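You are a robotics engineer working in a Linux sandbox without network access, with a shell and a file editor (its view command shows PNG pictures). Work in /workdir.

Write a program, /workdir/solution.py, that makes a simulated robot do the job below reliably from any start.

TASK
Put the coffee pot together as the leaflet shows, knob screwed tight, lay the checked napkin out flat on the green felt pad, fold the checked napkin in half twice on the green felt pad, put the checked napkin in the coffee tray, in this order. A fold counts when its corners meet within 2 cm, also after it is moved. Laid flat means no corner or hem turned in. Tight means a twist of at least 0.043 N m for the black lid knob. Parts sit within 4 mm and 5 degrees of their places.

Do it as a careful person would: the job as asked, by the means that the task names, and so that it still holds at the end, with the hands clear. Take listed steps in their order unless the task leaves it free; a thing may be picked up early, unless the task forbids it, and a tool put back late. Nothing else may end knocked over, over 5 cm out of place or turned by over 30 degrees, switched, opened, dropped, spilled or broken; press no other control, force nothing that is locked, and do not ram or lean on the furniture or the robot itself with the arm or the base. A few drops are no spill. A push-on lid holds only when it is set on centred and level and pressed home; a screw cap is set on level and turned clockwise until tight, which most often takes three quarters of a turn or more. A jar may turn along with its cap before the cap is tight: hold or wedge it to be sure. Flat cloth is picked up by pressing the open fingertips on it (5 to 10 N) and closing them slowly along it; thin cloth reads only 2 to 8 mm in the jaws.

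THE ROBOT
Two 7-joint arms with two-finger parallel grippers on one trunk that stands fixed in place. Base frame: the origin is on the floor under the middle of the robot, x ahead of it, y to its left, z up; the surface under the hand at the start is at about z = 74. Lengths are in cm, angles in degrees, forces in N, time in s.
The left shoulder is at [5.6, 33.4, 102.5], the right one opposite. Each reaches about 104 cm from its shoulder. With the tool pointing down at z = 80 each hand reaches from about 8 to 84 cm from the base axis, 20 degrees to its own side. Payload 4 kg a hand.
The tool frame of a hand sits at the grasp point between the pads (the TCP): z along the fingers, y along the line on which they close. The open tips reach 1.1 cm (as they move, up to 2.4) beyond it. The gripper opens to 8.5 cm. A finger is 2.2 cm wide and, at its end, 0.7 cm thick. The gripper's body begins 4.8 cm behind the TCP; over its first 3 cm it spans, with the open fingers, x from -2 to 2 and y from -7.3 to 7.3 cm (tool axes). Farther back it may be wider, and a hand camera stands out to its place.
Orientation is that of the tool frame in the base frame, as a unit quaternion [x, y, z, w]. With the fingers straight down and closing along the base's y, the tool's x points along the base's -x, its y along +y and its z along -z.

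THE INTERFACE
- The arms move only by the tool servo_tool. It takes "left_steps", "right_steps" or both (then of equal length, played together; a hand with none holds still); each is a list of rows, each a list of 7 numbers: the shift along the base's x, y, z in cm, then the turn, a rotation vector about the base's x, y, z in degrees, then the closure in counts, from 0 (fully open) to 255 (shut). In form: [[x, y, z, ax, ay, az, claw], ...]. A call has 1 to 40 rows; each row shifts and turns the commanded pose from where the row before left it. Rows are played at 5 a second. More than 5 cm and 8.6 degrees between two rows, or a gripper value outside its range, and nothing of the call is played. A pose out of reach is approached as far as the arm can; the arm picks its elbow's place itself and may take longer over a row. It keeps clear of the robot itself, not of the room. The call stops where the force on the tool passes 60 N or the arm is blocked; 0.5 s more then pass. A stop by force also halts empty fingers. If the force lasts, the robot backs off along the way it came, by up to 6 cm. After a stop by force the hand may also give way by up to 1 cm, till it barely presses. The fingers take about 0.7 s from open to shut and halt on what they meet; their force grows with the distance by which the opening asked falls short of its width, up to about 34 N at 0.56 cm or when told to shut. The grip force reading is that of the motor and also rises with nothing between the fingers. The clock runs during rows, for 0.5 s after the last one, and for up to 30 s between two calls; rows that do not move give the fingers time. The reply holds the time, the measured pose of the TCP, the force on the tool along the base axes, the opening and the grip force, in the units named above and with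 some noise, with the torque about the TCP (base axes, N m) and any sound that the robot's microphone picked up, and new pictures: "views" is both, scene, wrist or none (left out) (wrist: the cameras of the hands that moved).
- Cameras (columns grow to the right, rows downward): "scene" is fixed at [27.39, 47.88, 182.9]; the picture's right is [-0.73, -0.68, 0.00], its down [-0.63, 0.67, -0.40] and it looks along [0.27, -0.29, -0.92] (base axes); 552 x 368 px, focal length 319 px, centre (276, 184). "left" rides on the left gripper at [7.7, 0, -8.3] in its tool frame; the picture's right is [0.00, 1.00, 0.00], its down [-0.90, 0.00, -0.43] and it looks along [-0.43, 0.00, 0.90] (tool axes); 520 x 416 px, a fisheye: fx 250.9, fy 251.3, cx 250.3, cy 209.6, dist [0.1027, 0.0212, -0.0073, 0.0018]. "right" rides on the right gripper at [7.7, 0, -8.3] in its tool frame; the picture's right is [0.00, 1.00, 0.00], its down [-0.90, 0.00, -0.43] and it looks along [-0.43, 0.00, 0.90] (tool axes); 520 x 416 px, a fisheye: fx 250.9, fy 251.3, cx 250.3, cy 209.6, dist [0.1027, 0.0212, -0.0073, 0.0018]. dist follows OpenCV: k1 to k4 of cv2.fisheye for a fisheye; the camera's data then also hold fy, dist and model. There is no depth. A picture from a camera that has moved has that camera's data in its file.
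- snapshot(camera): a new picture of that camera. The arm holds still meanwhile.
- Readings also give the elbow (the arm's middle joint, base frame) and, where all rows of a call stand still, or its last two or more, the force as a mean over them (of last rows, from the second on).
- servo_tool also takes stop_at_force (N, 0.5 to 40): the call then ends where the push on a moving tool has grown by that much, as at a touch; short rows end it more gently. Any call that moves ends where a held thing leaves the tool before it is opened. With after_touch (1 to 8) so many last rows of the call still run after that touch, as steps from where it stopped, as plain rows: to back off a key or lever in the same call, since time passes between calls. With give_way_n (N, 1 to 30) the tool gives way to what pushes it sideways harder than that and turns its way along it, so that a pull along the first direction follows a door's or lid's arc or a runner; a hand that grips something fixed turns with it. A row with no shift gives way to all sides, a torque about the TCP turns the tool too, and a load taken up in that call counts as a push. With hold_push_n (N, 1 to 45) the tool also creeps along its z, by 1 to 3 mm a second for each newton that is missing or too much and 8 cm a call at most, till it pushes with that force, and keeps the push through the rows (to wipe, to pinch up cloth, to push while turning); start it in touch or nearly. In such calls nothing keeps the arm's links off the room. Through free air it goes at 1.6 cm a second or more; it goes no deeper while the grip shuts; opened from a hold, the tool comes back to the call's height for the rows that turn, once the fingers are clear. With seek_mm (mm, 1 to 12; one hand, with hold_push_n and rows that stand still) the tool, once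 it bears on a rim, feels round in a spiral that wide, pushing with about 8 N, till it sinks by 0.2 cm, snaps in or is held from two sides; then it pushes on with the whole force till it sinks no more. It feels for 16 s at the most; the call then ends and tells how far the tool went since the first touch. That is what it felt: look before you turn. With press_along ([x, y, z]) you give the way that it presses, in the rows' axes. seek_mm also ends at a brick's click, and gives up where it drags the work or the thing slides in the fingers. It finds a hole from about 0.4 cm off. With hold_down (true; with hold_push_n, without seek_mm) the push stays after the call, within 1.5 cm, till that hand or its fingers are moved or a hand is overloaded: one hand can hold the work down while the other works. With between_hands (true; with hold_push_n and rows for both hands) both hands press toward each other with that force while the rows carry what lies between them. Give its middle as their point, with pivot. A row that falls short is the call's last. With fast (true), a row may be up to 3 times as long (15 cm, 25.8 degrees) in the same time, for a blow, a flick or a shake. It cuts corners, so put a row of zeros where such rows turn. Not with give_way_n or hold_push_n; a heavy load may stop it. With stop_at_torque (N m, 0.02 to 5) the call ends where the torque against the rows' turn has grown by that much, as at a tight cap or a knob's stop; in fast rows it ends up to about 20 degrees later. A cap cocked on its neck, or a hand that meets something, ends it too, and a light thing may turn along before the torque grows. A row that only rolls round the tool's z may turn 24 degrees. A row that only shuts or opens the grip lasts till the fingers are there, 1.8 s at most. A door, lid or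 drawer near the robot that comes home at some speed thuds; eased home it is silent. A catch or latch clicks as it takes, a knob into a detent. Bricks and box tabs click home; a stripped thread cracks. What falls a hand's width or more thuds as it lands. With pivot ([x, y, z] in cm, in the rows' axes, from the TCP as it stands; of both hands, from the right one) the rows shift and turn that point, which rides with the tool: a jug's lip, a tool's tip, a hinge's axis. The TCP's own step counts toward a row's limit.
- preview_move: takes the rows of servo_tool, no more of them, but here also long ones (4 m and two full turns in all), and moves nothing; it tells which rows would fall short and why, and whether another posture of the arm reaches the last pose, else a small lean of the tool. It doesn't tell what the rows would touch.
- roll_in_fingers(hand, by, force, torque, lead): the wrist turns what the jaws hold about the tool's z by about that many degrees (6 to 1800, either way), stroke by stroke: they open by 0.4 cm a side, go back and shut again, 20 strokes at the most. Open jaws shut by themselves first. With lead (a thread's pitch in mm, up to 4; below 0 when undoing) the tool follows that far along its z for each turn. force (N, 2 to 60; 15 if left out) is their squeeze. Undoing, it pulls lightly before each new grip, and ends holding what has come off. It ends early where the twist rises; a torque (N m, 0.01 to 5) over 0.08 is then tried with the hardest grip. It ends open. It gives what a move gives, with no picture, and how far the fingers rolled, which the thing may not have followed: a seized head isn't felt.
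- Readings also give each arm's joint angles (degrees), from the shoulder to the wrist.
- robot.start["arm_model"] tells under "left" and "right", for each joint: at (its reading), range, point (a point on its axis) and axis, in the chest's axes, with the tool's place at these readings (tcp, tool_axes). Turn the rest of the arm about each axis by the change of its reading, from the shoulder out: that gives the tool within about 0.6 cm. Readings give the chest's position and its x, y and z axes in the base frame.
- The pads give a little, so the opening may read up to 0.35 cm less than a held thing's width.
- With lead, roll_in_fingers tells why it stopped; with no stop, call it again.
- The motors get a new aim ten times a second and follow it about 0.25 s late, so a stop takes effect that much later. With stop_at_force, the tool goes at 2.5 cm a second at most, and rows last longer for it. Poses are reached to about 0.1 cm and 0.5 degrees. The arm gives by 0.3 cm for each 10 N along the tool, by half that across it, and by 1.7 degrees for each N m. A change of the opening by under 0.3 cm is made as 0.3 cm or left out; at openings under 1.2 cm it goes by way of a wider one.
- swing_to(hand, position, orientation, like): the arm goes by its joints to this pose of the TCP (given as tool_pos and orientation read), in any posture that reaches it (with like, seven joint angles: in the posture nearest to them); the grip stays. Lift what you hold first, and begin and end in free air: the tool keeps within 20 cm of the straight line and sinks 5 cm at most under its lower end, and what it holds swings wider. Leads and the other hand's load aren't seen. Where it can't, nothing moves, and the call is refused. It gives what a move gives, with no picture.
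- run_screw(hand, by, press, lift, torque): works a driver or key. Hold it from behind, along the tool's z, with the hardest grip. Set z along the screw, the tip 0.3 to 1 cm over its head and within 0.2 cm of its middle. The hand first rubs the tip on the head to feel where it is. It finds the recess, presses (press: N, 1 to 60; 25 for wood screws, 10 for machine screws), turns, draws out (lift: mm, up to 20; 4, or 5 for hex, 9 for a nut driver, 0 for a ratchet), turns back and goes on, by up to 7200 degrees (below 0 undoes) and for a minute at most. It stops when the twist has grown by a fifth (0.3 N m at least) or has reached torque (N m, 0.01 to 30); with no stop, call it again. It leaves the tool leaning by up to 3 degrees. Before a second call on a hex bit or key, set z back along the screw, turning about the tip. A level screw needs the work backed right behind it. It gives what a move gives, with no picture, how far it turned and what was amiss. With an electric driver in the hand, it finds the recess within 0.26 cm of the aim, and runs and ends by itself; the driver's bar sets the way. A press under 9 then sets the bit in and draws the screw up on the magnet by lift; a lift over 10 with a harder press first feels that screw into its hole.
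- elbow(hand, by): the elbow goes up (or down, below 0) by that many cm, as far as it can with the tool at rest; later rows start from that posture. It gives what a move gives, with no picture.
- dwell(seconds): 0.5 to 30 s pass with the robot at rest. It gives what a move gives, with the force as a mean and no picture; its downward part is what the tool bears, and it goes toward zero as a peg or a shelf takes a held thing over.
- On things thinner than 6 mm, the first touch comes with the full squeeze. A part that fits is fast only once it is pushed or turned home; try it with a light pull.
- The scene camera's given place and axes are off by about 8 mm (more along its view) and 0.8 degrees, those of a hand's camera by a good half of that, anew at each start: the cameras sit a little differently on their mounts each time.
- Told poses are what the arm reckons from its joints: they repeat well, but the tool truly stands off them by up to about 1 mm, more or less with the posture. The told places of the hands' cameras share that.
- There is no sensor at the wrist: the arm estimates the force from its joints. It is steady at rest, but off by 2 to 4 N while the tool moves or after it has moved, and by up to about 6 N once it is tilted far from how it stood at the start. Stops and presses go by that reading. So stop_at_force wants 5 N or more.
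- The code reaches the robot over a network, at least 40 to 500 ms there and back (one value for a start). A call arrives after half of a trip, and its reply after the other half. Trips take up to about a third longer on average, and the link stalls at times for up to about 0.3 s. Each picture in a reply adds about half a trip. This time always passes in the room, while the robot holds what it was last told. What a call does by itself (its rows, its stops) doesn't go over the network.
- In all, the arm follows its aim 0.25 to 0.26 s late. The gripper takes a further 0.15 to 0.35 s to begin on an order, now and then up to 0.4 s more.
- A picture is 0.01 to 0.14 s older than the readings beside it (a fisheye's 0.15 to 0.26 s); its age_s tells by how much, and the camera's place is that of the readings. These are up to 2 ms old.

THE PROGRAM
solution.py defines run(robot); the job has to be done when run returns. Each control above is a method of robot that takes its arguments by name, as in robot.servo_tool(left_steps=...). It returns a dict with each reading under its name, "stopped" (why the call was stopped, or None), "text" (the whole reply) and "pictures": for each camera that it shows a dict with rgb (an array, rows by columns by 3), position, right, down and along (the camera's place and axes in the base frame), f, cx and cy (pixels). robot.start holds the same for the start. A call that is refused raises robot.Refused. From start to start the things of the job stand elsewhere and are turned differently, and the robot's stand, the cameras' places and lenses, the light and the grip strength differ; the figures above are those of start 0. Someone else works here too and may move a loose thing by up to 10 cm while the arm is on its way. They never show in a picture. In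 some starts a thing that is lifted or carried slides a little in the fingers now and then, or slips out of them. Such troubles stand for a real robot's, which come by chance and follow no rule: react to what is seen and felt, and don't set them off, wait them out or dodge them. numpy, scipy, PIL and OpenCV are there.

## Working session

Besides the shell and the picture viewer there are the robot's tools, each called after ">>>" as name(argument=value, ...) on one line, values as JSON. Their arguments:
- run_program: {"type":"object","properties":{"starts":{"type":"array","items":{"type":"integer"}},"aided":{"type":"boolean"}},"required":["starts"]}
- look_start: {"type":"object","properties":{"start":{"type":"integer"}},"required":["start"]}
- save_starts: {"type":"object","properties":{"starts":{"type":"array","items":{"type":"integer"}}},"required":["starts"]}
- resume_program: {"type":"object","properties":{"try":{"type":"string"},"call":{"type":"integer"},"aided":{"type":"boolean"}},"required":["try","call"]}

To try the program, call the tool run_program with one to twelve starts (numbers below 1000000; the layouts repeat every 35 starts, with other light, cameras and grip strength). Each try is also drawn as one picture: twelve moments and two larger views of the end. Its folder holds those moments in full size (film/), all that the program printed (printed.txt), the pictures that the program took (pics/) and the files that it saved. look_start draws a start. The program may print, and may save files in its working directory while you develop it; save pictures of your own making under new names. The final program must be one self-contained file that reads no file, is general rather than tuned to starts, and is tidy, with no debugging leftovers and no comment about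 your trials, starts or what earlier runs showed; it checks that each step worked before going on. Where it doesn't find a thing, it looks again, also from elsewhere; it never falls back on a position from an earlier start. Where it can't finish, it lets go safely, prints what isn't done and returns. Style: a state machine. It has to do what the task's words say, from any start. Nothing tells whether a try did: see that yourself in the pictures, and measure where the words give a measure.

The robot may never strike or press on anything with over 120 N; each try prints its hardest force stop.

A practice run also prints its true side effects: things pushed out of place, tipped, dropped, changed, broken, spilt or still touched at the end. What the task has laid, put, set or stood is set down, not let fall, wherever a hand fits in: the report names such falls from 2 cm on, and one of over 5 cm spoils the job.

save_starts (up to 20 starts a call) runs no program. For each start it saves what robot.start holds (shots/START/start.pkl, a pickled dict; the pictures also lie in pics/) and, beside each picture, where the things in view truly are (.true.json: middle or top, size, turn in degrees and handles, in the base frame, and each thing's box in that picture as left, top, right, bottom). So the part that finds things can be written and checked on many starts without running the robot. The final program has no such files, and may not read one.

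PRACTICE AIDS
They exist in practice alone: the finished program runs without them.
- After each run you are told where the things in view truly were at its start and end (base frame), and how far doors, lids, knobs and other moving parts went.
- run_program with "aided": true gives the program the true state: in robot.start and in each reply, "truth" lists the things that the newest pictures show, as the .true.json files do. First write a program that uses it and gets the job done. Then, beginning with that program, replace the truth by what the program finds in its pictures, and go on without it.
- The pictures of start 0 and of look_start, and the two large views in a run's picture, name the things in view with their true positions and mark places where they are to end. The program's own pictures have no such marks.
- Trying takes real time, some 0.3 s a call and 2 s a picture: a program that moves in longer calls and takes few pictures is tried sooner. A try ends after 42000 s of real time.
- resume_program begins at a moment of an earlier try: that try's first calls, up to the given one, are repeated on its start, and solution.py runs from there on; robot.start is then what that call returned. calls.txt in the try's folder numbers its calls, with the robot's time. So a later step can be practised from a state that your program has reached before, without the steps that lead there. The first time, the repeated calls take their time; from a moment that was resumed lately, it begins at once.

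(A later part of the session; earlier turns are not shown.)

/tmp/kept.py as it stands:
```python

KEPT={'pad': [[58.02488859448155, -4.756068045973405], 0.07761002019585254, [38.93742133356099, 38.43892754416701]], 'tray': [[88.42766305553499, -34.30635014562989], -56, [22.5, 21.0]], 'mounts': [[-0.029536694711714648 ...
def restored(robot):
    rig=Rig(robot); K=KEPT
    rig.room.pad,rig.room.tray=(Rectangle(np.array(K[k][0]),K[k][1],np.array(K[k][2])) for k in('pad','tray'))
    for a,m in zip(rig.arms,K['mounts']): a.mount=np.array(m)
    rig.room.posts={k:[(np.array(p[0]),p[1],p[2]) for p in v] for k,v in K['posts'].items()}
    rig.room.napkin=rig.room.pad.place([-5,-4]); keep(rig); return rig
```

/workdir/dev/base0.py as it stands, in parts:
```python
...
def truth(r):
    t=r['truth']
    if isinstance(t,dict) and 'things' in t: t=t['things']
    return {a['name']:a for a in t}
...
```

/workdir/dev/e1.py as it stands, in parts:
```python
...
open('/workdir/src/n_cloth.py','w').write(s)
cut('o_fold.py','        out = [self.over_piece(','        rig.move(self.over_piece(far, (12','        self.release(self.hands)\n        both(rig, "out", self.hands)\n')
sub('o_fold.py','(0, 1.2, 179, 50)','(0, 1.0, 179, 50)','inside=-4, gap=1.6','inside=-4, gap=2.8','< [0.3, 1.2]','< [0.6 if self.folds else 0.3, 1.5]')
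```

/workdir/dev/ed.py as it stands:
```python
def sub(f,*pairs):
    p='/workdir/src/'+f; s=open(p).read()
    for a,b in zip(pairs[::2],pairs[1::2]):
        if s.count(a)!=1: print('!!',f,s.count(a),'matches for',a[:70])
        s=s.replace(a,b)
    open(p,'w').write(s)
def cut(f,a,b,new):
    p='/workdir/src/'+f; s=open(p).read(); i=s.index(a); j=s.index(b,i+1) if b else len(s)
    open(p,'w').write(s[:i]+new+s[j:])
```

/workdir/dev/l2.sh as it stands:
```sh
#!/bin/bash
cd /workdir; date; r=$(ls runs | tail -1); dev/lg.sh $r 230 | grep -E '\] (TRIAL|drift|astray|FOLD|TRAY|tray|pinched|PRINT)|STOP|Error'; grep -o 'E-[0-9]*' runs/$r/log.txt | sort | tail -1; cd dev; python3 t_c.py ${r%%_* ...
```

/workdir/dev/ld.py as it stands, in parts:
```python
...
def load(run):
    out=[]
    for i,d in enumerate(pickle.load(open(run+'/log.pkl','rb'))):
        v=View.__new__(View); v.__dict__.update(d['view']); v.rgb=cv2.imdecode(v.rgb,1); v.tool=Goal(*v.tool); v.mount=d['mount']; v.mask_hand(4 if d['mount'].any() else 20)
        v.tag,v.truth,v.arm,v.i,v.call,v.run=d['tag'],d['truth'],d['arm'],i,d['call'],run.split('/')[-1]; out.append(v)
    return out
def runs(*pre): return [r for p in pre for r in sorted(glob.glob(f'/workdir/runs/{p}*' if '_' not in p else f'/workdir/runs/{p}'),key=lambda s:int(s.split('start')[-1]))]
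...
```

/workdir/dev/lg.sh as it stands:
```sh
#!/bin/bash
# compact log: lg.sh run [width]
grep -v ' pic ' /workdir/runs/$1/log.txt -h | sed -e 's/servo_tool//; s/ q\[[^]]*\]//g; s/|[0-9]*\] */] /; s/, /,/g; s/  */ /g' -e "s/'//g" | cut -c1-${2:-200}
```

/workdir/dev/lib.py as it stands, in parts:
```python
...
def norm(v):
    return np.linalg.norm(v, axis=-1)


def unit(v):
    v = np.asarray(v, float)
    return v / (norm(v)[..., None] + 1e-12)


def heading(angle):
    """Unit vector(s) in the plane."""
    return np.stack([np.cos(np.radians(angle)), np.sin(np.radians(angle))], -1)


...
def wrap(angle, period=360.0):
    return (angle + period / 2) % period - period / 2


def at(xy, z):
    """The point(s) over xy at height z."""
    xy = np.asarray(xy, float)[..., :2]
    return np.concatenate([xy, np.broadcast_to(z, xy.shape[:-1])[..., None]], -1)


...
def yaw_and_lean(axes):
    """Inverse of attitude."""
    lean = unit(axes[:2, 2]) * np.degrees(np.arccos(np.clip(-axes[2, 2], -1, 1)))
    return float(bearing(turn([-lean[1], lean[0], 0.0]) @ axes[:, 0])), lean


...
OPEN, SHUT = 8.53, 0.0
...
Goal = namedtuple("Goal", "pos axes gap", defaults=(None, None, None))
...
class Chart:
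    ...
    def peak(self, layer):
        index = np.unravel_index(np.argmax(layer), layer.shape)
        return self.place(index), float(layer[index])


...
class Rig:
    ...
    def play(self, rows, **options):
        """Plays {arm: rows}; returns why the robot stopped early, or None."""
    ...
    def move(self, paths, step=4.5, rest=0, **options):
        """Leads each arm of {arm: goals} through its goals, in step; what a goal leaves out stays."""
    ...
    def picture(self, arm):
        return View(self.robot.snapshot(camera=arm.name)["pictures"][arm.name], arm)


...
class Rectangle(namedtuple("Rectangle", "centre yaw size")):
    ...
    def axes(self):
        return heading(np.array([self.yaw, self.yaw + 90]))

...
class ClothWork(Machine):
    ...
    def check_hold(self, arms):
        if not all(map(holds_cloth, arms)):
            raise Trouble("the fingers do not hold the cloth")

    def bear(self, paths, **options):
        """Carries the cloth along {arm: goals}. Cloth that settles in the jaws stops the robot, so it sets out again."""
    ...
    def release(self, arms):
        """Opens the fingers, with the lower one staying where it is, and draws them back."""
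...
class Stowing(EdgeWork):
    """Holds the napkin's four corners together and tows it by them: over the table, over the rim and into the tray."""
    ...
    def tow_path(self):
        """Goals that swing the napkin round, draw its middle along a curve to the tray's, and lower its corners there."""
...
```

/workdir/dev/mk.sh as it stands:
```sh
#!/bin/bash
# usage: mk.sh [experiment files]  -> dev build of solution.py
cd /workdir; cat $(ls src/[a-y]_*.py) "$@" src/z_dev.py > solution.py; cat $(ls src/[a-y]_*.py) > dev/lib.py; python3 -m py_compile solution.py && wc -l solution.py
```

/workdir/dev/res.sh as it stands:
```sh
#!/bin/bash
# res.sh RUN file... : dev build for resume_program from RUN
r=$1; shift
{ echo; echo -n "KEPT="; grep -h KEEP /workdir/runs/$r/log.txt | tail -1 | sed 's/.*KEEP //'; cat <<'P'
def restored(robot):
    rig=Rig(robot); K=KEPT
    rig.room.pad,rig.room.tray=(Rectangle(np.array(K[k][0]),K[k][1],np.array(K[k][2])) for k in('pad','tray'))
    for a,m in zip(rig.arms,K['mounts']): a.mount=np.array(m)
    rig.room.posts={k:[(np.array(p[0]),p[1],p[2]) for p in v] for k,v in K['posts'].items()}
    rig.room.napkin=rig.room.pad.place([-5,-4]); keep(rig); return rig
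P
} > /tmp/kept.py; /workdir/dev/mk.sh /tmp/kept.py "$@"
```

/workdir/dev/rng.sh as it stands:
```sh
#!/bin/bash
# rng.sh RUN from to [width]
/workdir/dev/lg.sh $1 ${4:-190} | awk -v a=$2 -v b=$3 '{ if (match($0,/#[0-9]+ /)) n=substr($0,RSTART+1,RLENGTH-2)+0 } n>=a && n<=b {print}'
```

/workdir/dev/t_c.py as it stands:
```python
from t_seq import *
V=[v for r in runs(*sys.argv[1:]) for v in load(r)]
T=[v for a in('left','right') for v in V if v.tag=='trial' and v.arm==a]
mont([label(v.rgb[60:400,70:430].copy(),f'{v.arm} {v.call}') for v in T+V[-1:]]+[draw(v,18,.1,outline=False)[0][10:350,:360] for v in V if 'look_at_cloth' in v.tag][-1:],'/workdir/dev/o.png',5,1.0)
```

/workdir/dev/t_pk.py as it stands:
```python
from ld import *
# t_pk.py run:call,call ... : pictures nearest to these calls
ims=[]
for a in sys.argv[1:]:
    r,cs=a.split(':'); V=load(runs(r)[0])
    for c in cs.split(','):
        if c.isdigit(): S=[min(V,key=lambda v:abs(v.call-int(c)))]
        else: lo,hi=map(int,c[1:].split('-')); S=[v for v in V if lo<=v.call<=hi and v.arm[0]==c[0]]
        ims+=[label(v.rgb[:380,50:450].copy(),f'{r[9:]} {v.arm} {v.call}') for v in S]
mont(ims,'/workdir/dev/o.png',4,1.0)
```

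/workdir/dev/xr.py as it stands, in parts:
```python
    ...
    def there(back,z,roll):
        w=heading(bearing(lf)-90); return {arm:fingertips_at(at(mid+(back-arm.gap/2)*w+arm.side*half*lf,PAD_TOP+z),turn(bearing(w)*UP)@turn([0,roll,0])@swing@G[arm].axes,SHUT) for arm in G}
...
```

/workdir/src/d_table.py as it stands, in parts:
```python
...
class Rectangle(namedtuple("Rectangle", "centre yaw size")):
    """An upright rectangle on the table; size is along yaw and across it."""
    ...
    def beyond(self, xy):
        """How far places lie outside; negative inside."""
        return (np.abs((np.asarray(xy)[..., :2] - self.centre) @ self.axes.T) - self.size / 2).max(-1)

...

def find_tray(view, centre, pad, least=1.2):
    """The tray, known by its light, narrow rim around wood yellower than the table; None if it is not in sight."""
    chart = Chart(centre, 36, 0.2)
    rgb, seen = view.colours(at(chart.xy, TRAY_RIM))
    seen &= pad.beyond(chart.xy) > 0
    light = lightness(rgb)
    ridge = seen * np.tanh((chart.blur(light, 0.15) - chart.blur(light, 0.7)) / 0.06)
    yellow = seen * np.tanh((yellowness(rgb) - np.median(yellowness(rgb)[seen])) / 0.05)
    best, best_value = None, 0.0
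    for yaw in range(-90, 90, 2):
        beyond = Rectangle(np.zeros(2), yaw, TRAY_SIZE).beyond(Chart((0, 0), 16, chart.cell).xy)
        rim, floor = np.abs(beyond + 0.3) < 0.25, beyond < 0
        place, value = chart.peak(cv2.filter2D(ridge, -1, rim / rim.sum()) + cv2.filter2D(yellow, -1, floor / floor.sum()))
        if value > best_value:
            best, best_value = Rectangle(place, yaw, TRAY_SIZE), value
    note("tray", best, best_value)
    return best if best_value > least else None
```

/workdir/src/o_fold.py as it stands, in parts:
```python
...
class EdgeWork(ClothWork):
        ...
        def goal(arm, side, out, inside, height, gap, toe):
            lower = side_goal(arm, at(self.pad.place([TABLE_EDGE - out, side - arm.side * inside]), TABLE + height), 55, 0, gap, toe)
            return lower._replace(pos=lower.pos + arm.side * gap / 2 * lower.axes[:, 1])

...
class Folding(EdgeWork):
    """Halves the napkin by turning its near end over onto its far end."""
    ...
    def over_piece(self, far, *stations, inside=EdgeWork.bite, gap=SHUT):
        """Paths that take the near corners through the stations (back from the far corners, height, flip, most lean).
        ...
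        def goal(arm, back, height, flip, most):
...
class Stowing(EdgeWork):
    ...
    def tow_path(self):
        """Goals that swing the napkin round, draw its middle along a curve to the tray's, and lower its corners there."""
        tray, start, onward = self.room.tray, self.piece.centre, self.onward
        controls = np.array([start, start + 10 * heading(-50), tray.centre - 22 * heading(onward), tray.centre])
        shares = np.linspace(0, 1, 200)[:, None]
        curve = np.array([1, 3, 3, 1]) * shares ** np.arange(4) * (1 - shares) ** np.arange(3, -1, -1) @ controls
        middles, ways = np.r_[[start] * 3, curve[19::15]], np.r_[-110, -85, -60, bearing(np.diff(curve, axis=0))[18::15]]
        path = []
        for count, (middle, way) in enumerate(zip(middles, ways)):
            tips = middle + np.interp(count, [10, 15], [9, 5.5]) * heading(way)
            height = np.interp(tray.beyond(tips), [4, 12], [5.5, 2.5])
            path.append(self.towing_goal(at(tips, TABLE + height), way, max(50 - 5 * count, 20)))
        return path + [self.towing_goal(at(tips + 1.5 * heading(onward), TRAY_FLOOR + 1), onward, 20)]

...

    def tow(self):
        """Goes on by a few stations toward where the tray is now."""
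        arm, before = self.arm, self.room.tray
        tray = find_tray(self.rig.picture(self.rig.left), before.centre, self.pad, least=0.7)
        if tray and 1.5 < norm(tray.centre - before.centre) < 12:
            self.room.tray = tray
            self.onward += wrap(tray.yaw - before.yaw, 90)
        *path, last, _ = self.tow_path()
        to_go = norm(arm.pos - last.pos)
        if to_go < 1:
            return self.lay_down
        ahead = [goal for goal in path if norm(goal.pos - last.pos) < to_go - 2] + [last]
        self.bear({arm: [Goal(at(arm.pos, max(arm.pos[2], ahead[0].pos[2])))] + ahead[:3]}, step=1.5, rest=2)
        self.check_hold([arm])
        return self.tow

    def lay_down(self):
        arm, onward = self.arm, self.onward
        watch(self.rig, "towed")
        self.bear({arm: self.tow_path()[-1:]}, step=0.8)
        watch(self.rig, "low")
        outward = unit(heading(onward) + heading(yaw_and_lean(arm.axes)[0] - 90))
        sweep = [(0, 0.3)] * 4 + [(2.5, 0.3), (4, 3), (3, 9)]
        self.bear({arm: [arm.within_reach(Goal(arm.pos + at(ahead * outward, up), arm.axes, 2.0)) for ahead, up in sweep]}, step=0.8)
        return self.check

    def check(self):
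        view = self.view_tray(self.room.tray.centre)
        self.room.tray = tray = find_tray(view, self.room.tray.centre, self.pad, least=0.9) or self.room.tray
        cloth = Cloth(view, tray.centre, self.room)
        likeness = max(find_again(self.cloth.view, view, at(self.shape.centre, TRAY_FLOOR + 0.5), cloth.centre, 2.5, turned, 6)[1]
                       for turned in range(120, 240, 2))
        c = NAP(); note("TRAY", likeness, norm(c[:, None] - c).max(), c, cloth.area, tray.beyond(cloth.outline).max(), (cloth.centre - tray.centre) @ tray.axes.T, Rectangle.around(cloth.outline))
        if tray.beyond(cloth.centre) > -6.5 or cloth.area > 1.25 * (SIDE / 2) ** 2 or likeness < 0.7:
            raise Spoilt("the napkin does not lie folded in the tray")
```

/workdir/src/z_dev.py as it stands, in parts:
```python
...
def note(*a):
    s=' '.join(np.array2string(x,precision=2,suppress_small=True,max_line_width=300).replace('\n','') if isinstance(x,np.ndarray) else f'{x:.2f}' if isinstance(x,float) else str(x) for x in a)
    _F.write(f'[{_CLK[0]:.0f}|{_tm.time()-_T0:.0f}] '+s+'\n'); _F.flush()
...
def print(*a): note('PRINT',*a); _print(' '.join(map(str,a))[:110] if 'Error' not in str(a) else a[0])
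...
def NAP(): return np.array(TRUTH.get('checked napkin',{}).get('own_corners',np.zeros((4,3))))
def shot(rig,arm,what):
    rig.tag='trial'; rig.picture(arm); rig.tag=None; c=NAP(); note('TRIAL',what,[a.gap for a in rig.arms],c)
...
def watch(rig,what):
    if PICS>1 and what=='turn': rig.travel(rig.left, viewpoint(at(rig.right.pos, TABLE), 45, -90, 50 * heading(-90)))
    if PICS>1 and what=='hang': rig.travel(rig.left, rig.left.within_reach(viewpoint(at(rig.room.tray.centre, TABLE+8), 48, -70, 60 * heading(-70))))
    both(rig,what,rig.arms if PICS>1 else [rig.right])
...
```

View /workdir/dev/o.png

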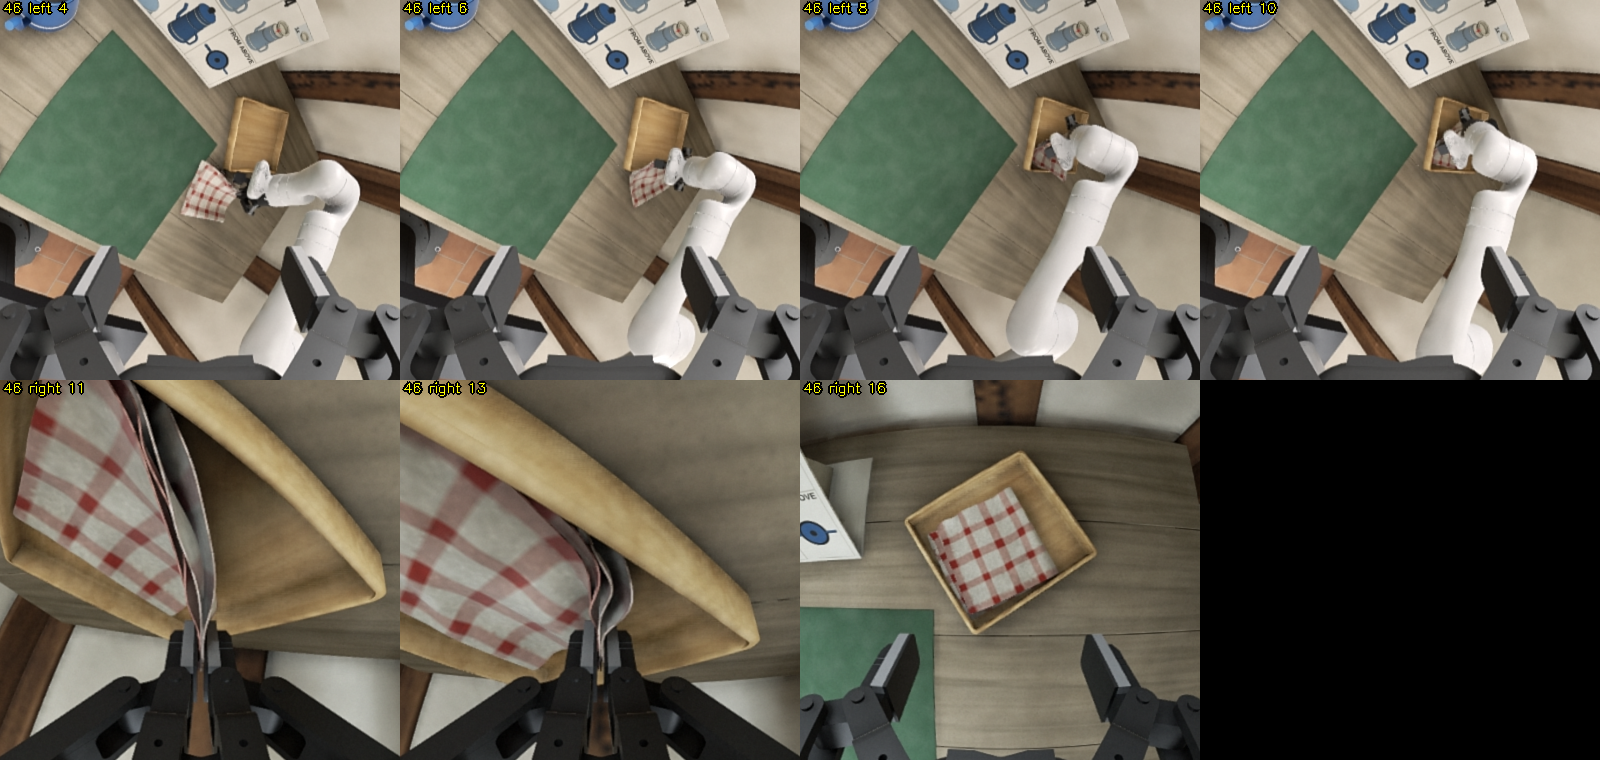

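```bash
cd /workdir; cat > dev/x4.py <<'E'

def run(robot):
    rig=restored(robot); S=Stowing(rig); S.ends=np.array([[34.05,-1.74],[34.01,-17.42]]); rig.right.asked_gap=SHUT
    S.onward = wrap(S.room.tray.yaw, 90) + 40; R=[]; play=rig.play; rig.play=lambda rows,**k: R.append(rows[rig.right])
    rig.move({rig.right:S.tow_path()[:-1]},step=1.5,rest=2); rig.play=play; rows=R[0]; note('TRIAL n',len(rows))
    for a,b in itertools.pairwise([0,40,55,60,65,len(rows)]):
        rig.play({rig.right:rows[a:b]}); shot(rig,rig.right,str(b)); t=TRUTH.get('coffee tray',{}); note('TRIAL',t.get('top'),t.get('centre'),t.get('yaw'))
E
dev/res.sh 079_start46 dev/x4.py
```

```text
2003 solution.py
```

>>> resume_program(try="079_start46", call=211, aided=true)

```text
start 46: the program ran to its end; ended at 552 s after 10 calls; force stops 0; side effects: checked napkin is still touched; picture: runs/083_start46/film.png
truly, at the start (base frame, cm): blue enamel pot middle [71.1, 21.6, 80.0], turned 2.0 degrees; filter chamber middle [74.5, 39.7, 78.0], turned -148.0 degrees; coffee tamper middle [48.2, 49.2, 76.7], turned -108.0 degrees; water sieve middle [48.1, 35.1, 74.9], turned -69.0 degrees; enamel lid middle [42.0, 20.2, 75.5], turned -169.0 degrees; black lid knob middle [58.9, 41.3, 75.1], turned 66.0 degrees; checked napkin middle [49.3, -39.8, 75.9], its own corners [[46.1, -30.7, 74.1], [40.6, -36.5, 74.1], [53.1, -41.2, 78.1], [56.5, -35.7, 74.7]], 20% lying open; green felt pad top [58.0, -4.7, 74.4], turned -90.0 degrees; coffee tray top [88.7, -34.3, 74.5], turned -57.0 degrees
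truly, at the end (base frame, cm): blue enamel pot middle [72.0, 26.5, 80.0], turned 2.0 degrees; filter chamber middle [74.5, 39.7, 78.0], turned -148.0 degrees; coffee tamper middle [48.2, 49.2, 76.7], turned -108.0 degrees; water sieve middle [48.1, 35.1, 74.9], turned -69.0 degrees; enamel lid middle [42.0, 20.2, 75.5], turned -169.0 degrees; black lid knob middle [58.9, 41.3, 75.1], turned 66.0 degrees; checked napkin middle [86.7, -34.8, 76.6], its own corners [[88.5, -28.3, 81.6], [90.1, -29.0, 81.6], [88.0, -28.0, 81.7], [88.8, -28.3, 82.0]], 22% lying open; green felt pad top [58.0, -4.7, 74.4], turned -90.0 degrees; coffee tray top [94.5, -30.7, 74.5], turned -48.0 degrees; coffee tray middle [94.5, -30.7, 75.5], turned -48.0 degrees; leaflet middle [94.9, 10.2, 87.3], turned -89.0 degrees
```

```bash
cd /workdir; dev/lg.sh 083_start46 200 | tail -17; cd dev; python3 t_pk.py 083_start46:l0-300,r0-300
```

```text
[0] TRIAL n 73
[540] #1 |r [65.38,-32.09,80.1] F[-0.7,0.0,2.5] T-0.06 g0.27 E-25 
[540] TRIAL 40 [2.81,0.27] [[ 65.3 -31.7 80.1] [ 65.3 -33.2 79.8] [ 65.5 -31.3 80.4] [ 65.5 -32. 80.4]]
[540] TRIAL None [88.7,-34.3,75.5] -57.00
[544] #3 |r [82.96,-41.44,81.76] F[0.1,-0.3,-0.7] T-0.22 g0.27 E-28 
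[544] TRIAL 55 [2.81,0.27] [[ 82.7 -41.1 81.6] [ 83.4 -42.5 81.6] [ 82.6 -40.6 81.8] [ 82.9 -41.3 82. ]]
[544] TRIAL None [90.1,-33.7,75.5] -55.00
[547] #5 |r [87.46,-40.18,81.61] F[2.1,1.1,-0.9] T-0.39 g0.27 E-26 
[547] TRIAL 60 [2.81,0.27] [[ 87.2 -39.9 81.6] [ 88.3 -41.1 81.8] [ 86.9 -39.4 81.7] [ 87.4 -40. 82. ]]
[547] TRIAL None [93.5,-31.8,75.5] -48.00
[549] #7 |r [89.56,-36.78,81.61] F[3.0,1.6,-0.8] T-0.63 g0.27 E-26 
[549] TRIAL 65 [2.81,0.27] [[ 89.2 -36.7 81.6] [ 90.6 -37.5 81.6] [ 88.7 -36.2 81.7] [ 89.5 -36.6 81.9]]
[549] TRIAL None [94.5,-30.7,75.5] -48.00
[551] #9 |r [88.93,-28.45,81.61] F[2.5,0.1,-0.1] T-0.25 g0.27 E-23 
[551] TRIAL 73 [2.81,0.27] [[ 88.5 -28.3 81.6] [ 90.1 -29. 81.6] [ 88. -28. 81.7] [ 88.8 -28.3 82. ]]
[551] TRIAL None [94.5,-30.7,75.5] -48.00
[551] end
```

View /workdir/dev/o.png

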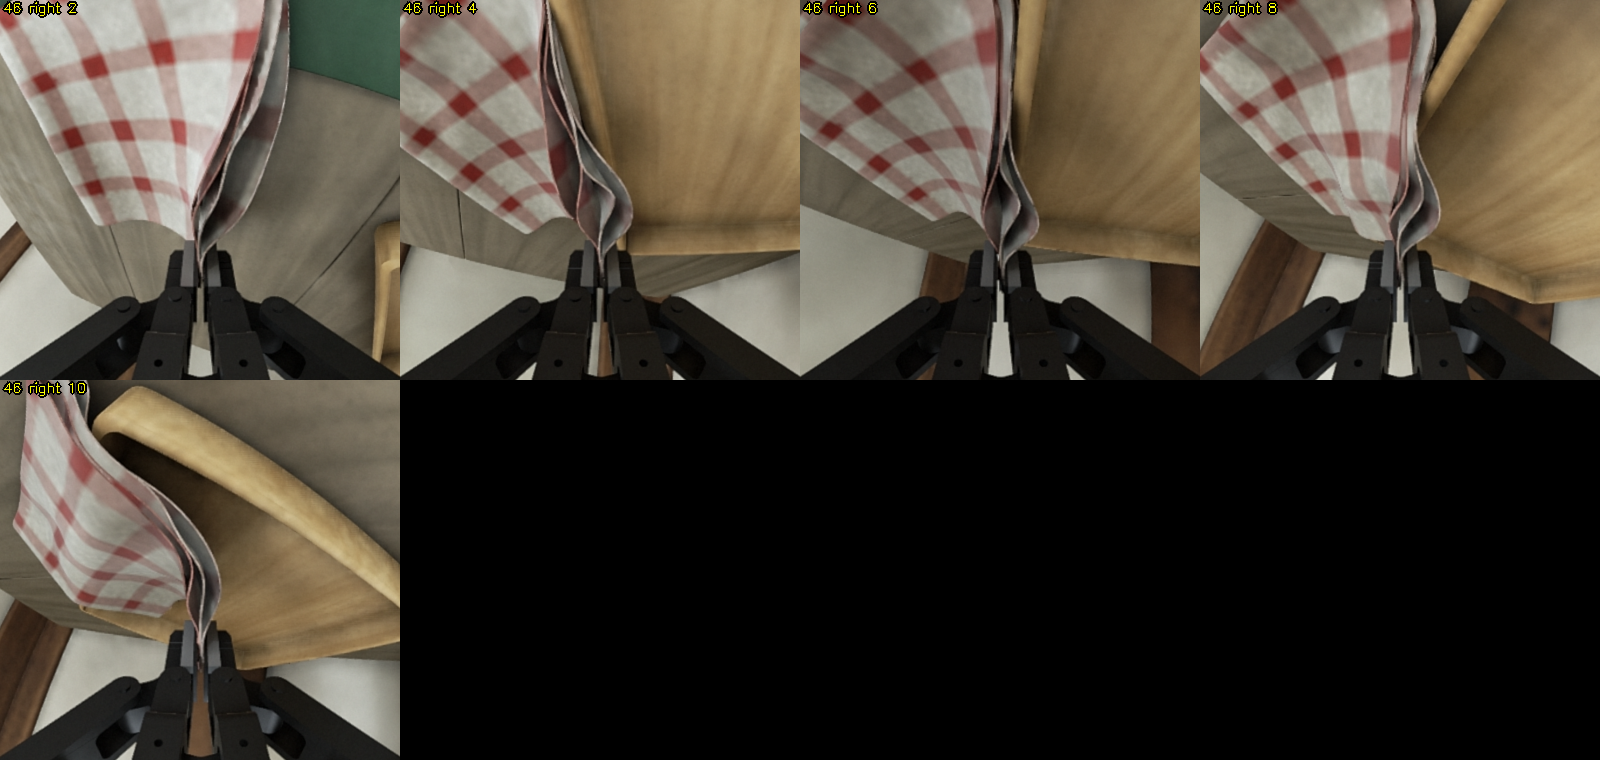

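```bash
cd /workdir; cat > /tmp/e.py <<'E'
import sys; sys.path.insert(0,'/workdir/dev')
from ed import *
sub('d_table.py','''def find_tray(view, centre, pad, least=1.2):''','''def find_tray(view, centre, pad, within=30, least=1.2):''',
'''        place, value = chart.peak(cv2.filter2D(ridge, -1, rim / rim.sum()) + cv2.filter2D(yellow, -1, floor / floor.sum()))
''','''        match = cv2.filter2D(ridge, -1, rim / rim.sum()) + cv2.filter2D(yellow, -1, floor / floor.sum())
        place, value = chart.peak(match * (norm(chart.xy - centre) < within))
''')
sub('o_fold.py','''before.centre, self.pad, least=0.7)
        if tray and 1.5 < norm(tray.centre - before.centre) < 12:''','''before.centre, self.pad, 12, 0.7)
        if tray and norm(tray.centre - before.centre) > 1.5:''','''self.pad, least=0.9)''','''self.pad, 12, 0.9)''',
'''np.interp(tray.beyond(tips), [4, 12], [5.5, 2.5])''','''np.interp(tray.beyond(tips), [4, 14], [np.interp(count, [12, 15], [8.5, 5.5]), 2.5])''')
E
python3 /tmp/e.py; dev/res.sh 079_start46 dev/x3.py; cd dev; cat > t_ft2.py <<'E'
from ld import *
import ast
for r in runs(*sys.argv[1:]):
    K=ast.literal_eval([l for l in open(r+'/log.txt') if 'KEEP' in l][0].split('KEEP ')[1]); pad=Rectangle(*map(np.array,K['pad']))
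    lib.note=lambda *a: print('  ',a[1] and np.round(np.r_[a[1].centre-c,wrap(a[1].yaw-t['yaw'],90)],1),'%.2f'%a[2],end='')
    print('\n',r[-10:],end='')
    for v in load(r):
        if v.arm=='left' and v.tag.startswith('tow'):
            t=v.truth['coffee tray']; c=np.array(t.get('top') or t['centre'])[:2]; find_tray(v,c,pad,12,.7)
E
python3 t_ft2.py 082
```

```text
2004 solution.py

 82_start46   [0.  0.2 1. ] 1.61   [-0.2  0.4  1. ] 1.26   [ 6.2  9.2 33. ] 1.04   [ 8.4  8.4 35. ] 0.90
```

>>> resume_program(try="079_start46", call=211, aided=true)

```text
start 46: the program ran to its end; ended at 603 s after 19 calls; force stops 0; side effects: none; picture: runs/084_start46/film.png
truly, at the start (base frame, cm): blue enamel pot middle [71.1, 21.6, 80.0], turned 2.0 degrees; filter chamber middle [74.5, 39.7, 78.0], turned -148.0 degrees; coffee tamper middle [48.2, 49.2, 76.7], turned -108.0 degrees; water sieve middle [48.1, 35.1, 74.9], turned -69.0 degrees; enamel lid middle [42.0, 20.2, 75.5], turned -169.0 degrees; black lid knob middle [58.9, 41.3, 75.1], turned 66.0 degrees; checked napkin middle [49.3, -39.8, 75.9], its own corners [[46.1, -30.7, 74.1], [40.6, -36.5, 74.1], [53.1, -41.2, 78.1], [56.5, -35.7, 74.7]], 20% lying open; green felt pad top [58.0, -4.7, 74.4], turned -90.0 degrees; coffee tray top [88.7, -34.3, 74.5], turned -57.0 degrees
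truly, at the end (base frame, cm): blue enamel pot middle [72.0, 26.5, 80.0], turned 2.0 degrees; filter chamber middle [74.5, 39.7, 78.0], turned -148.0 degrees; coffee tamper middle [48.2, 49.2, 76.7], turned -108.0 degrees; water sieve middle [48.1, 35.1, 74.9], turned -69.0 degrees; enamel lid middle [42.0, 20.2, 75.5], turned -169.0 degrees; black lid knob middle [58.9, 41.3, 75.1], turned 66.0 degrees; checked napkin middle [94.7, -16.2, 75.4], its own corners [[89.8, -14.0, 74.1], [91.9, -13.8, 74.1], [89.2, -15.0, 74.1], [89.3, -14.4, 74.1]], 13% lying open; green felt pad top [58.0, -4.7, 74.4], turned -90.0 degrees; coffee tray top [88.4, -34.9, 74.5], turned -55.0 degrees; coffee tray middle [88.4, -34.9, 75.5], turned -55.0 degrees; leaflet middle [94.9, 10.2, 87.3], turned -89.0 degrees
```

```bash
cd /workdir; dev/lg.sh 084_start46 200 | grep -E 'tray R|TRIAL|TRAY'; cd dev; python3 t_pk.py 084_start46:l0-300,r0-300
```

```text
[545] tray Rectangle(centre=array([ 88.62766306,-34.10635015]),yaw=-56,size=array([22.5,21. ])) 1.68
[550] tray Rectangle(centre=array([ 88.62766306,-34.10635015]),yaw=-56,size=array([22.5,21. ])) 1.45
[555] tray Rectangle(centre=array([ 95.02766306,-25.10635015]),yaw=-24,size=array([22.5,21. ])) 1.03
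[578] tray Rectangle(centre=array([ 84.22766306,-20.10635015]),yaw=-24,size=array([22.5,21. ])) 0.64
[578] TRIAL towed [8.53,0.27] [[ 91.6 -20.1 82.4] [ 92.9 -20.1 82.1] [ 91.4 -20.2 82.8] [ 92. -20.3 83. ]]
[582] TRIAL low [8.53,0.27] [[ 91.5 -18.9 78.8] [ 92.7 -18.8 78.5] [ 91.2 -18.9 79.3] [ 91.8 -19.1 79.4]]
[602] TRAY [[ 89.8 -14. 74.1] [ 91.9 -13.8 74.1] [ 89.2 -15. 74.1] [ 89.3 -14.4 74.1]]
```

```bash
cd /workdir; cat > /tmp/e.py <<'E'
import sys; sys.path.insert(0,'/workdir/dev')
from ed import *
cut('o_fold.py','''    def tow(self):''','''        outward = unit(''','''    def tow(self):
        """Goes on by a few stations toward where the tray is now; over the last few the arm hides it."""
        arm, before = self.arm, self.room.tray
        tray = find_tray(self.rig.picture(self.rig.left), before.centre, self.pad, 12)
        if tray and norm(tray.centre - before.centre) > 1.5:
            self.room.tray = tray
            self.onward += wrap(tray.yaw - before.yaw, 90)
        *path, last, _ = self.tow_path()
        ahead = [goal for goal in path if norm(goal.pos - last.pos) < norm(arm.pos - last.pos) - 2] + [last]
        arriving = len(ahead) < 6
        self.bear({arm: [Goal(at(arm.pos, max(arm.pos[2], ahead[0].pos[2])))] + ahead[:5 if arriving else 3]}, step=1.5, rest=2)
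        self.check_hold([arm])
        return self.lay_down if arriving else self.tow

    def lay_down(self):
        arm, onward = self.arm, self.onward
        watch(self.rig, "towed")
        self.bear({arm: self.tow_path()[-1:]}, step=0.8)
        watch(self.rig, "low")
''')
E
python3 /tmp/e.py; dev/res.sh 079_start46 dev/x3.py; cd dev; cat t_tc.py | head -30
```

```text
2002 solution.py
from t_seq import *
for r in runs(*sys.argv[1:]):
    V=load(r)
    if 'view_tray<check' not in V[-1].tag: continue
    b=[v for v in V if 'look_at_cloth' in v.tag][-1]; c0=clothof(b); c1=clothof(V[-1])
    print(r[-12:],max((round(find_again(b,V[-1],at(c0.quadrangle().centre,75),c1.centre,2.5,t,6)[1],2),t) for t in range(40,260,2)),c1.area)
```

>>> resume_program(try="079_start46", call=211, aided=true)

```text
start 46: the program ran to its end; ended at 569 s after 13 calls; force stops 0; side effects: none; picture: runs/085_start46/film.png
truly, at the start (base frame, cm): blue enamel pot middle [71.1, 21.6, 80.0], turned 2.0 degrees; filter chamber middle [74.5, 39.7, 78.0], turned -148.0 degrees; coffee tamper middle [48.2, 49.2, 76.7], turned -108.0 degrees; water sieve middle [48.1, 35.1, 74.9], turned -69.0 degrees; enamel lid middle [42.0, 20.2, 75.5], turned -169.0 degrees; black lid knob middle [58.9, 41.3, 75.1], turned 66.0 degrees; checked napkin middle [49.3, -39.8, 75.9], its own corners [[46.1, -30.7, 74.1], [40.6, -36.5, 74.1], [53.1, -41.2, 78.1], [56.5, -35.7, 74.7]], 20% lying open; green felt pad top [58.0, -4.7, 74.4], turned -90.0 degrees; coffee tray top [88.7, -34.3, 74.5], turned -57.0 degrees
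truly, at the end (base frame, cm): blue enamel pot middle [72.0, 26.5, 80.0], turned 2.0 degrees; filter chamber middle [74.5, 39.7, 78.0], turned -148.0 degrees; coffee tamper middle [48.2, 49.2, 76.7], turned -108.0 degrees; water sieve middle [48.1, 35.1, 74.9], turned -69.0 degrees; enamel lid middle [42.0, 20.2, 75.5], turned -169.0 degrees; black lid knob middle [58.9, 41.3, 75.1], turned 66.0 degrees; checked napkin middle [86.7, -32.8, 74.8], its own corners [[89.3, -23.3, 75.2], [90.9, -24.3, 74.9], [89.4, -22.6, 74.6], [89.7, -23.2, 75.3]], 26% lying open; green felt pad top [58.0, -4.7, 74.4], turned -90.0 degrees; coffee tray top [88.7, -34.3, 74.5], turned -57.0 degrees; coffee tray middle [88.7, -34.3, 75.5], turned -57.0 degrees
```

```bash
cd /workdir; dev/lg.sh 085_start46 200 | grep -E 'tray R|TRIAL|TRAY'; cd dev; python3 t_pk.py 085_start46:l0-300,r0-300
```

```text
[545] tray Rectangle(centre=array([ 88.62766306,-34.10635015]),yaw=-56,size=array([22.5,21. ])) 1.68
[550] tray Rectangle(centre=array([ 88.62766306,-34.10635015]),yaw=-56,size=array([22.5,21. ])) 1.45
[556] TRIAL towed [8.53,0.27] [[ 88.4 -27.9 82. ] [ 90. -28.6 82. ] [ 88. -27.6 82.1] [ 88.7 -27.8 82.4]]
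[558] TRIAL low [8.53,0.27] [[ 88.9 -27.1 78.2] [ 90.5 -27.6 78. ] [ 88.4 -26.8 78.4] [ 89.1 -27.1 78.6]]
[568] TRAY [[ 89.3 -23.3 75.2] [ 90.9 -24.3 74.9] [ 89.4 -22.6 74.6] [ 89.7 -23.2 75.3]]
```

```bash
cd /workdir; cat > /tmp/e.py <<'E'
import sys; sys.path.insert(0,'/workdir/dev')
from ed import *
sub('o_fold.py','''        controls = np.array([start, start + 10 * heading(-50), tray.centre - 22 * heading(onward), tray.centre])
''','''        end = tray.centre + np.interp(onward, [15, 60], [0.3, 2.0]) * heading(-45)
        controls = np.array([start, start + 10 * heading(-50), end - 22 * heading(onward), end])
''','''draw its middle along a curve to the tray's, and lower its corners there."""''','''draw it along a curve into the tray, and lower its corners there.

        The napkin cuts the bend, so the curve ends a little wide of the tray's middle.
        """''')
E
python3 /tmp/e.py; cat > dev/x2.py <<'E'

def run(robot):
    rig=restored(robot); F=Folding(rig,0); F.ends=np.array([[35.09,8.46],[34.91,-23.05]])
    far = F.ends + (F.overhang - 1 + 22.3) * F.pad.axes[0]
    for k,st in enumerate(ARC):
        if st is None:
            far=np.array([[57.67,8.55],[57.62,-22.26]]); continue
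        F.bear(F.over_piece(far,st),step=1.5,rest=1)
        rig.tag='trial'; rig.picture(rig.right); c=NAP(); note('TRIAL',st,[int(norm(yaw_and_lean(a.axes)[1])) for a in rig.arms],c)
    F.release(F.hands); shot(rig,rig.right,'out')
ARC=[(22.8, 5, 20, 60), (22.3, 17, 70, 75), (17, 15, 90, 75), (13, 13.3, 105, 75),(8.8,11.2,120,75),None,(4.9, 7.9, 132, 75), (1.9, 4.2, 148, 68), (0, 1.0, 172, 56)]
E
dev/res.sh 079_start43 dev/x2.py; dev/rng.sh 079_start43 176 181 | cut -c1-150; dev/rng.sh 079_start43 218 223 | cut -c1-150
```

```text
2010 solution.py
[468] #177 |r [34.64,-22.55,75.62] F[0.7,1.4,7.1] T0.02 g0.2 E-54 
[470] #178 |l [34.74,8.04,75.51] F[-1.5,-3.4,7.3] T-0.02 g0.15 E37 
[470] TRIAL shut [0.15,0.2] [[ 66. 8.9 74.5] [ 35.2 8.1 75.5] [ 35.5 -22.3 75.4] [ 66.5 -21.5 75. ]]
[470] STATE carry 1
[478] #181 |l [48.73,7.9,86.62] F[-0.3,-2.1,4.1] T0.07 g0.15 E35 |r [48.47,-23.23,86.52] F[-1.2,2.4,0.3] T-0.32 g0.15 E-39 
[478] drift [0.2 0.1] 0.95
[478] drift [0.3 0.8] 0.90
[478] TRIAL top [[ 57.67 8.55] [ 57.62 -22.26]] [[ 57.3 8.4 74.5] [ 48.3 8. 86.4] [ 47.7 -23.2 86. ] [ 57.5 -21.8 75. ]]
[557] #219 |r [34.72,-18.9,75.66] F[0.2,2.5,6.6] T0.01 g0.2 E-51 
[559] #220 |l [34.77,-4.31,75.8] F[-0.7,-4.8,12.3] T-0.12 g0.2 E20 
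[559] TRIAL shut [0.2,0.2] [[ 65.9 -19.7 74.5] [ 65.8 -20. 75.4] [ 34.8 -19. 75.7] [ 35.4 -18.9 75.6]]
[559] STATE carry 1
[568] #223 |l [46.81,-4.3,86.43] F[-1.8,-7.4,4.4] T0.16 g0.2 E32 |r [47.01,-19.33,86.42] F[-0.7,5.5,0.6] T0.03 g0.2 E-38 
[568] drift [ 0.5 -0.6] 0.79
[568] drift [ 0.3 -0.3] 0.82
[568] TRIAL top [[ 57.01 -4.37] [ 56.62 -19.85]] [[ 56.4 -19.5 74.5] [ 56.3 -19.8 75.4] [ 46.8 -19.7 86.4] [ 46.8 -19.4 86.3]]
```

>>> resume_program(try="079_start43", call=178, aided=true)

```text
start 43: the program ran to its end; ended at 490 s after 18 calls; force stops 0; side effects: none; picture: runs/086_start43/film.png
truly, at the start (base frame, cm): blue enamel pot middle [70.8, 23.2, 80.0], turned 0.0 degrees; filter chamber middle [67.5, 35.0, 78.0], turned -90.0 degrees; coffee tamper middle [74.7, 47.2, 76.7], turned 142.0 degrees; water sieve middle [50.7, 42.6, 74.9], turned 95.0 degrees; enamel lid middle [52.0, 21.6, 75.5], turned -84.0 degrees; black lid knob middle [51.5, 30.7, 75.1], turned 150.0 degrees; checked napkin middle [51.8, -40.8, 75.6], its own corners [[45.0, -32.5, 74.1], [41.5, -40.5, 75.0], [62.3, -44.3, 74.2], [52.2, -35.5, 74.8]], 23% lying open; green felt pad top [58.0, -4.7, 74.4], turned -90.0 degrees; coffee tray top [87.5, -28.6, 74.5], turned -118.0 degrees
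truly, at the end (base frame, cm): blue enamel pot middle [70.8, 23.2, 80.0], turned 0.0 degrees; filter chamber middle [67.5, 35.0, 78.0], turned -90.0 degrees; coffee tamper middle [74.7, 47.2, 76.7], turned 142.0 degrees; water sieve middle [50.7, 42.6, 74.9], turned 95.0 degrees; enamel lid middle [52.0, 21.6, 75.5], turned -84.0 degrees; black lid knob middle [51.5, 30.7, 75.1], turned 150.0 degrees; checked napkin middle [50.1, -6.6, 74.5], its own corners [[57.6, 8.6, 74.5], [57.7, 8.6, 75.7], [57.2, -22.4, 76.0], [57.5, -21.7, 74.5]], 52% lying open; green felt pad top [58.0, -4.7, 74.4], turned -90.0 degrees; coffee tray top [87.5, -28.6, 74.5], turned -118.0 degrees; coffee tray middle [87.5, -28.6, 75.5], turned -118.0 degrees; leaflet middle [95.0, 14.0, 87.3], turned -91.0 degrees
```

```bash
cd /workdir; dev/l2.sh
```

```text
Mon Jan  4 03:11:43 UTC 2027
[471] TRIAL (22.8,5,20,60) [59,59] [[ 64.9 8.6 74.5] [ 35.2 8.1 80.4] [ 35.3 -22.9 79.9] [ 65.5 -21.7 75. ]]
[475] TRIAL (22.3,17,70,75) [74,74] [[ 57. 8.3 74.5] [ 35.4 8.4 91.6] [ 35.4 -23.2 91.1] [ 57.2 -21.8 75. ]]
[477] TRIAL (17,15,90,75) [75,74] [[ 57. 8.3 74.5] [ 40.5 8.3 89.5] [ 40.3 -23.2 89. ] [ 57.2 -21.8 75. ]]
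[478] TRIAL (13,13.3,105,75) [75,75] [[ 57. 8.3 74.5] [ 44.4 8.3 88. ] [ 44.1 -23.2 87.5] [ 57.2 -21.8 75. ]]
[480] TRIAL (8.8,11.2,120,75) [74,74] [[ 57. 8.3 74.5] [ 48.5 8.3 85.9] [ 48.1 -23.2 85.4] [ 57.2 -21.8 75. ]]
[482] TRIAL (4.9,7.9,132,75) [74,74] [[ 57. 8.3 74.5] [ 52.6 8.6 82.7] [ 52.2 -22.7 82.3] [ 57.2 -21.8 75. ]]
[485] TRIAL (1.9,4.2,148,68) [42,63] [[ 57.1 8.4 74.5] [ 55.5 8. 80.2] [ 55. -22.6 79.2] [ 57.2 -21.8 75. ]]
[487] TRIAL (0,1.0,172,56) [31,56] [[ 57.6 8.6 74.5] [ 57.3 7.6 77.4] [ 56.6 -22.4 76.5] [ 57.7 -21.9 74.5]]
[490] TRIAL out [2.75,2.75] [[ 57.6 8.6 74.5] [ 57.7 8.6 75.7] [ 57.2 -22.4 76. ] [ 57.5 -21.7 74.5]]
E-51
```

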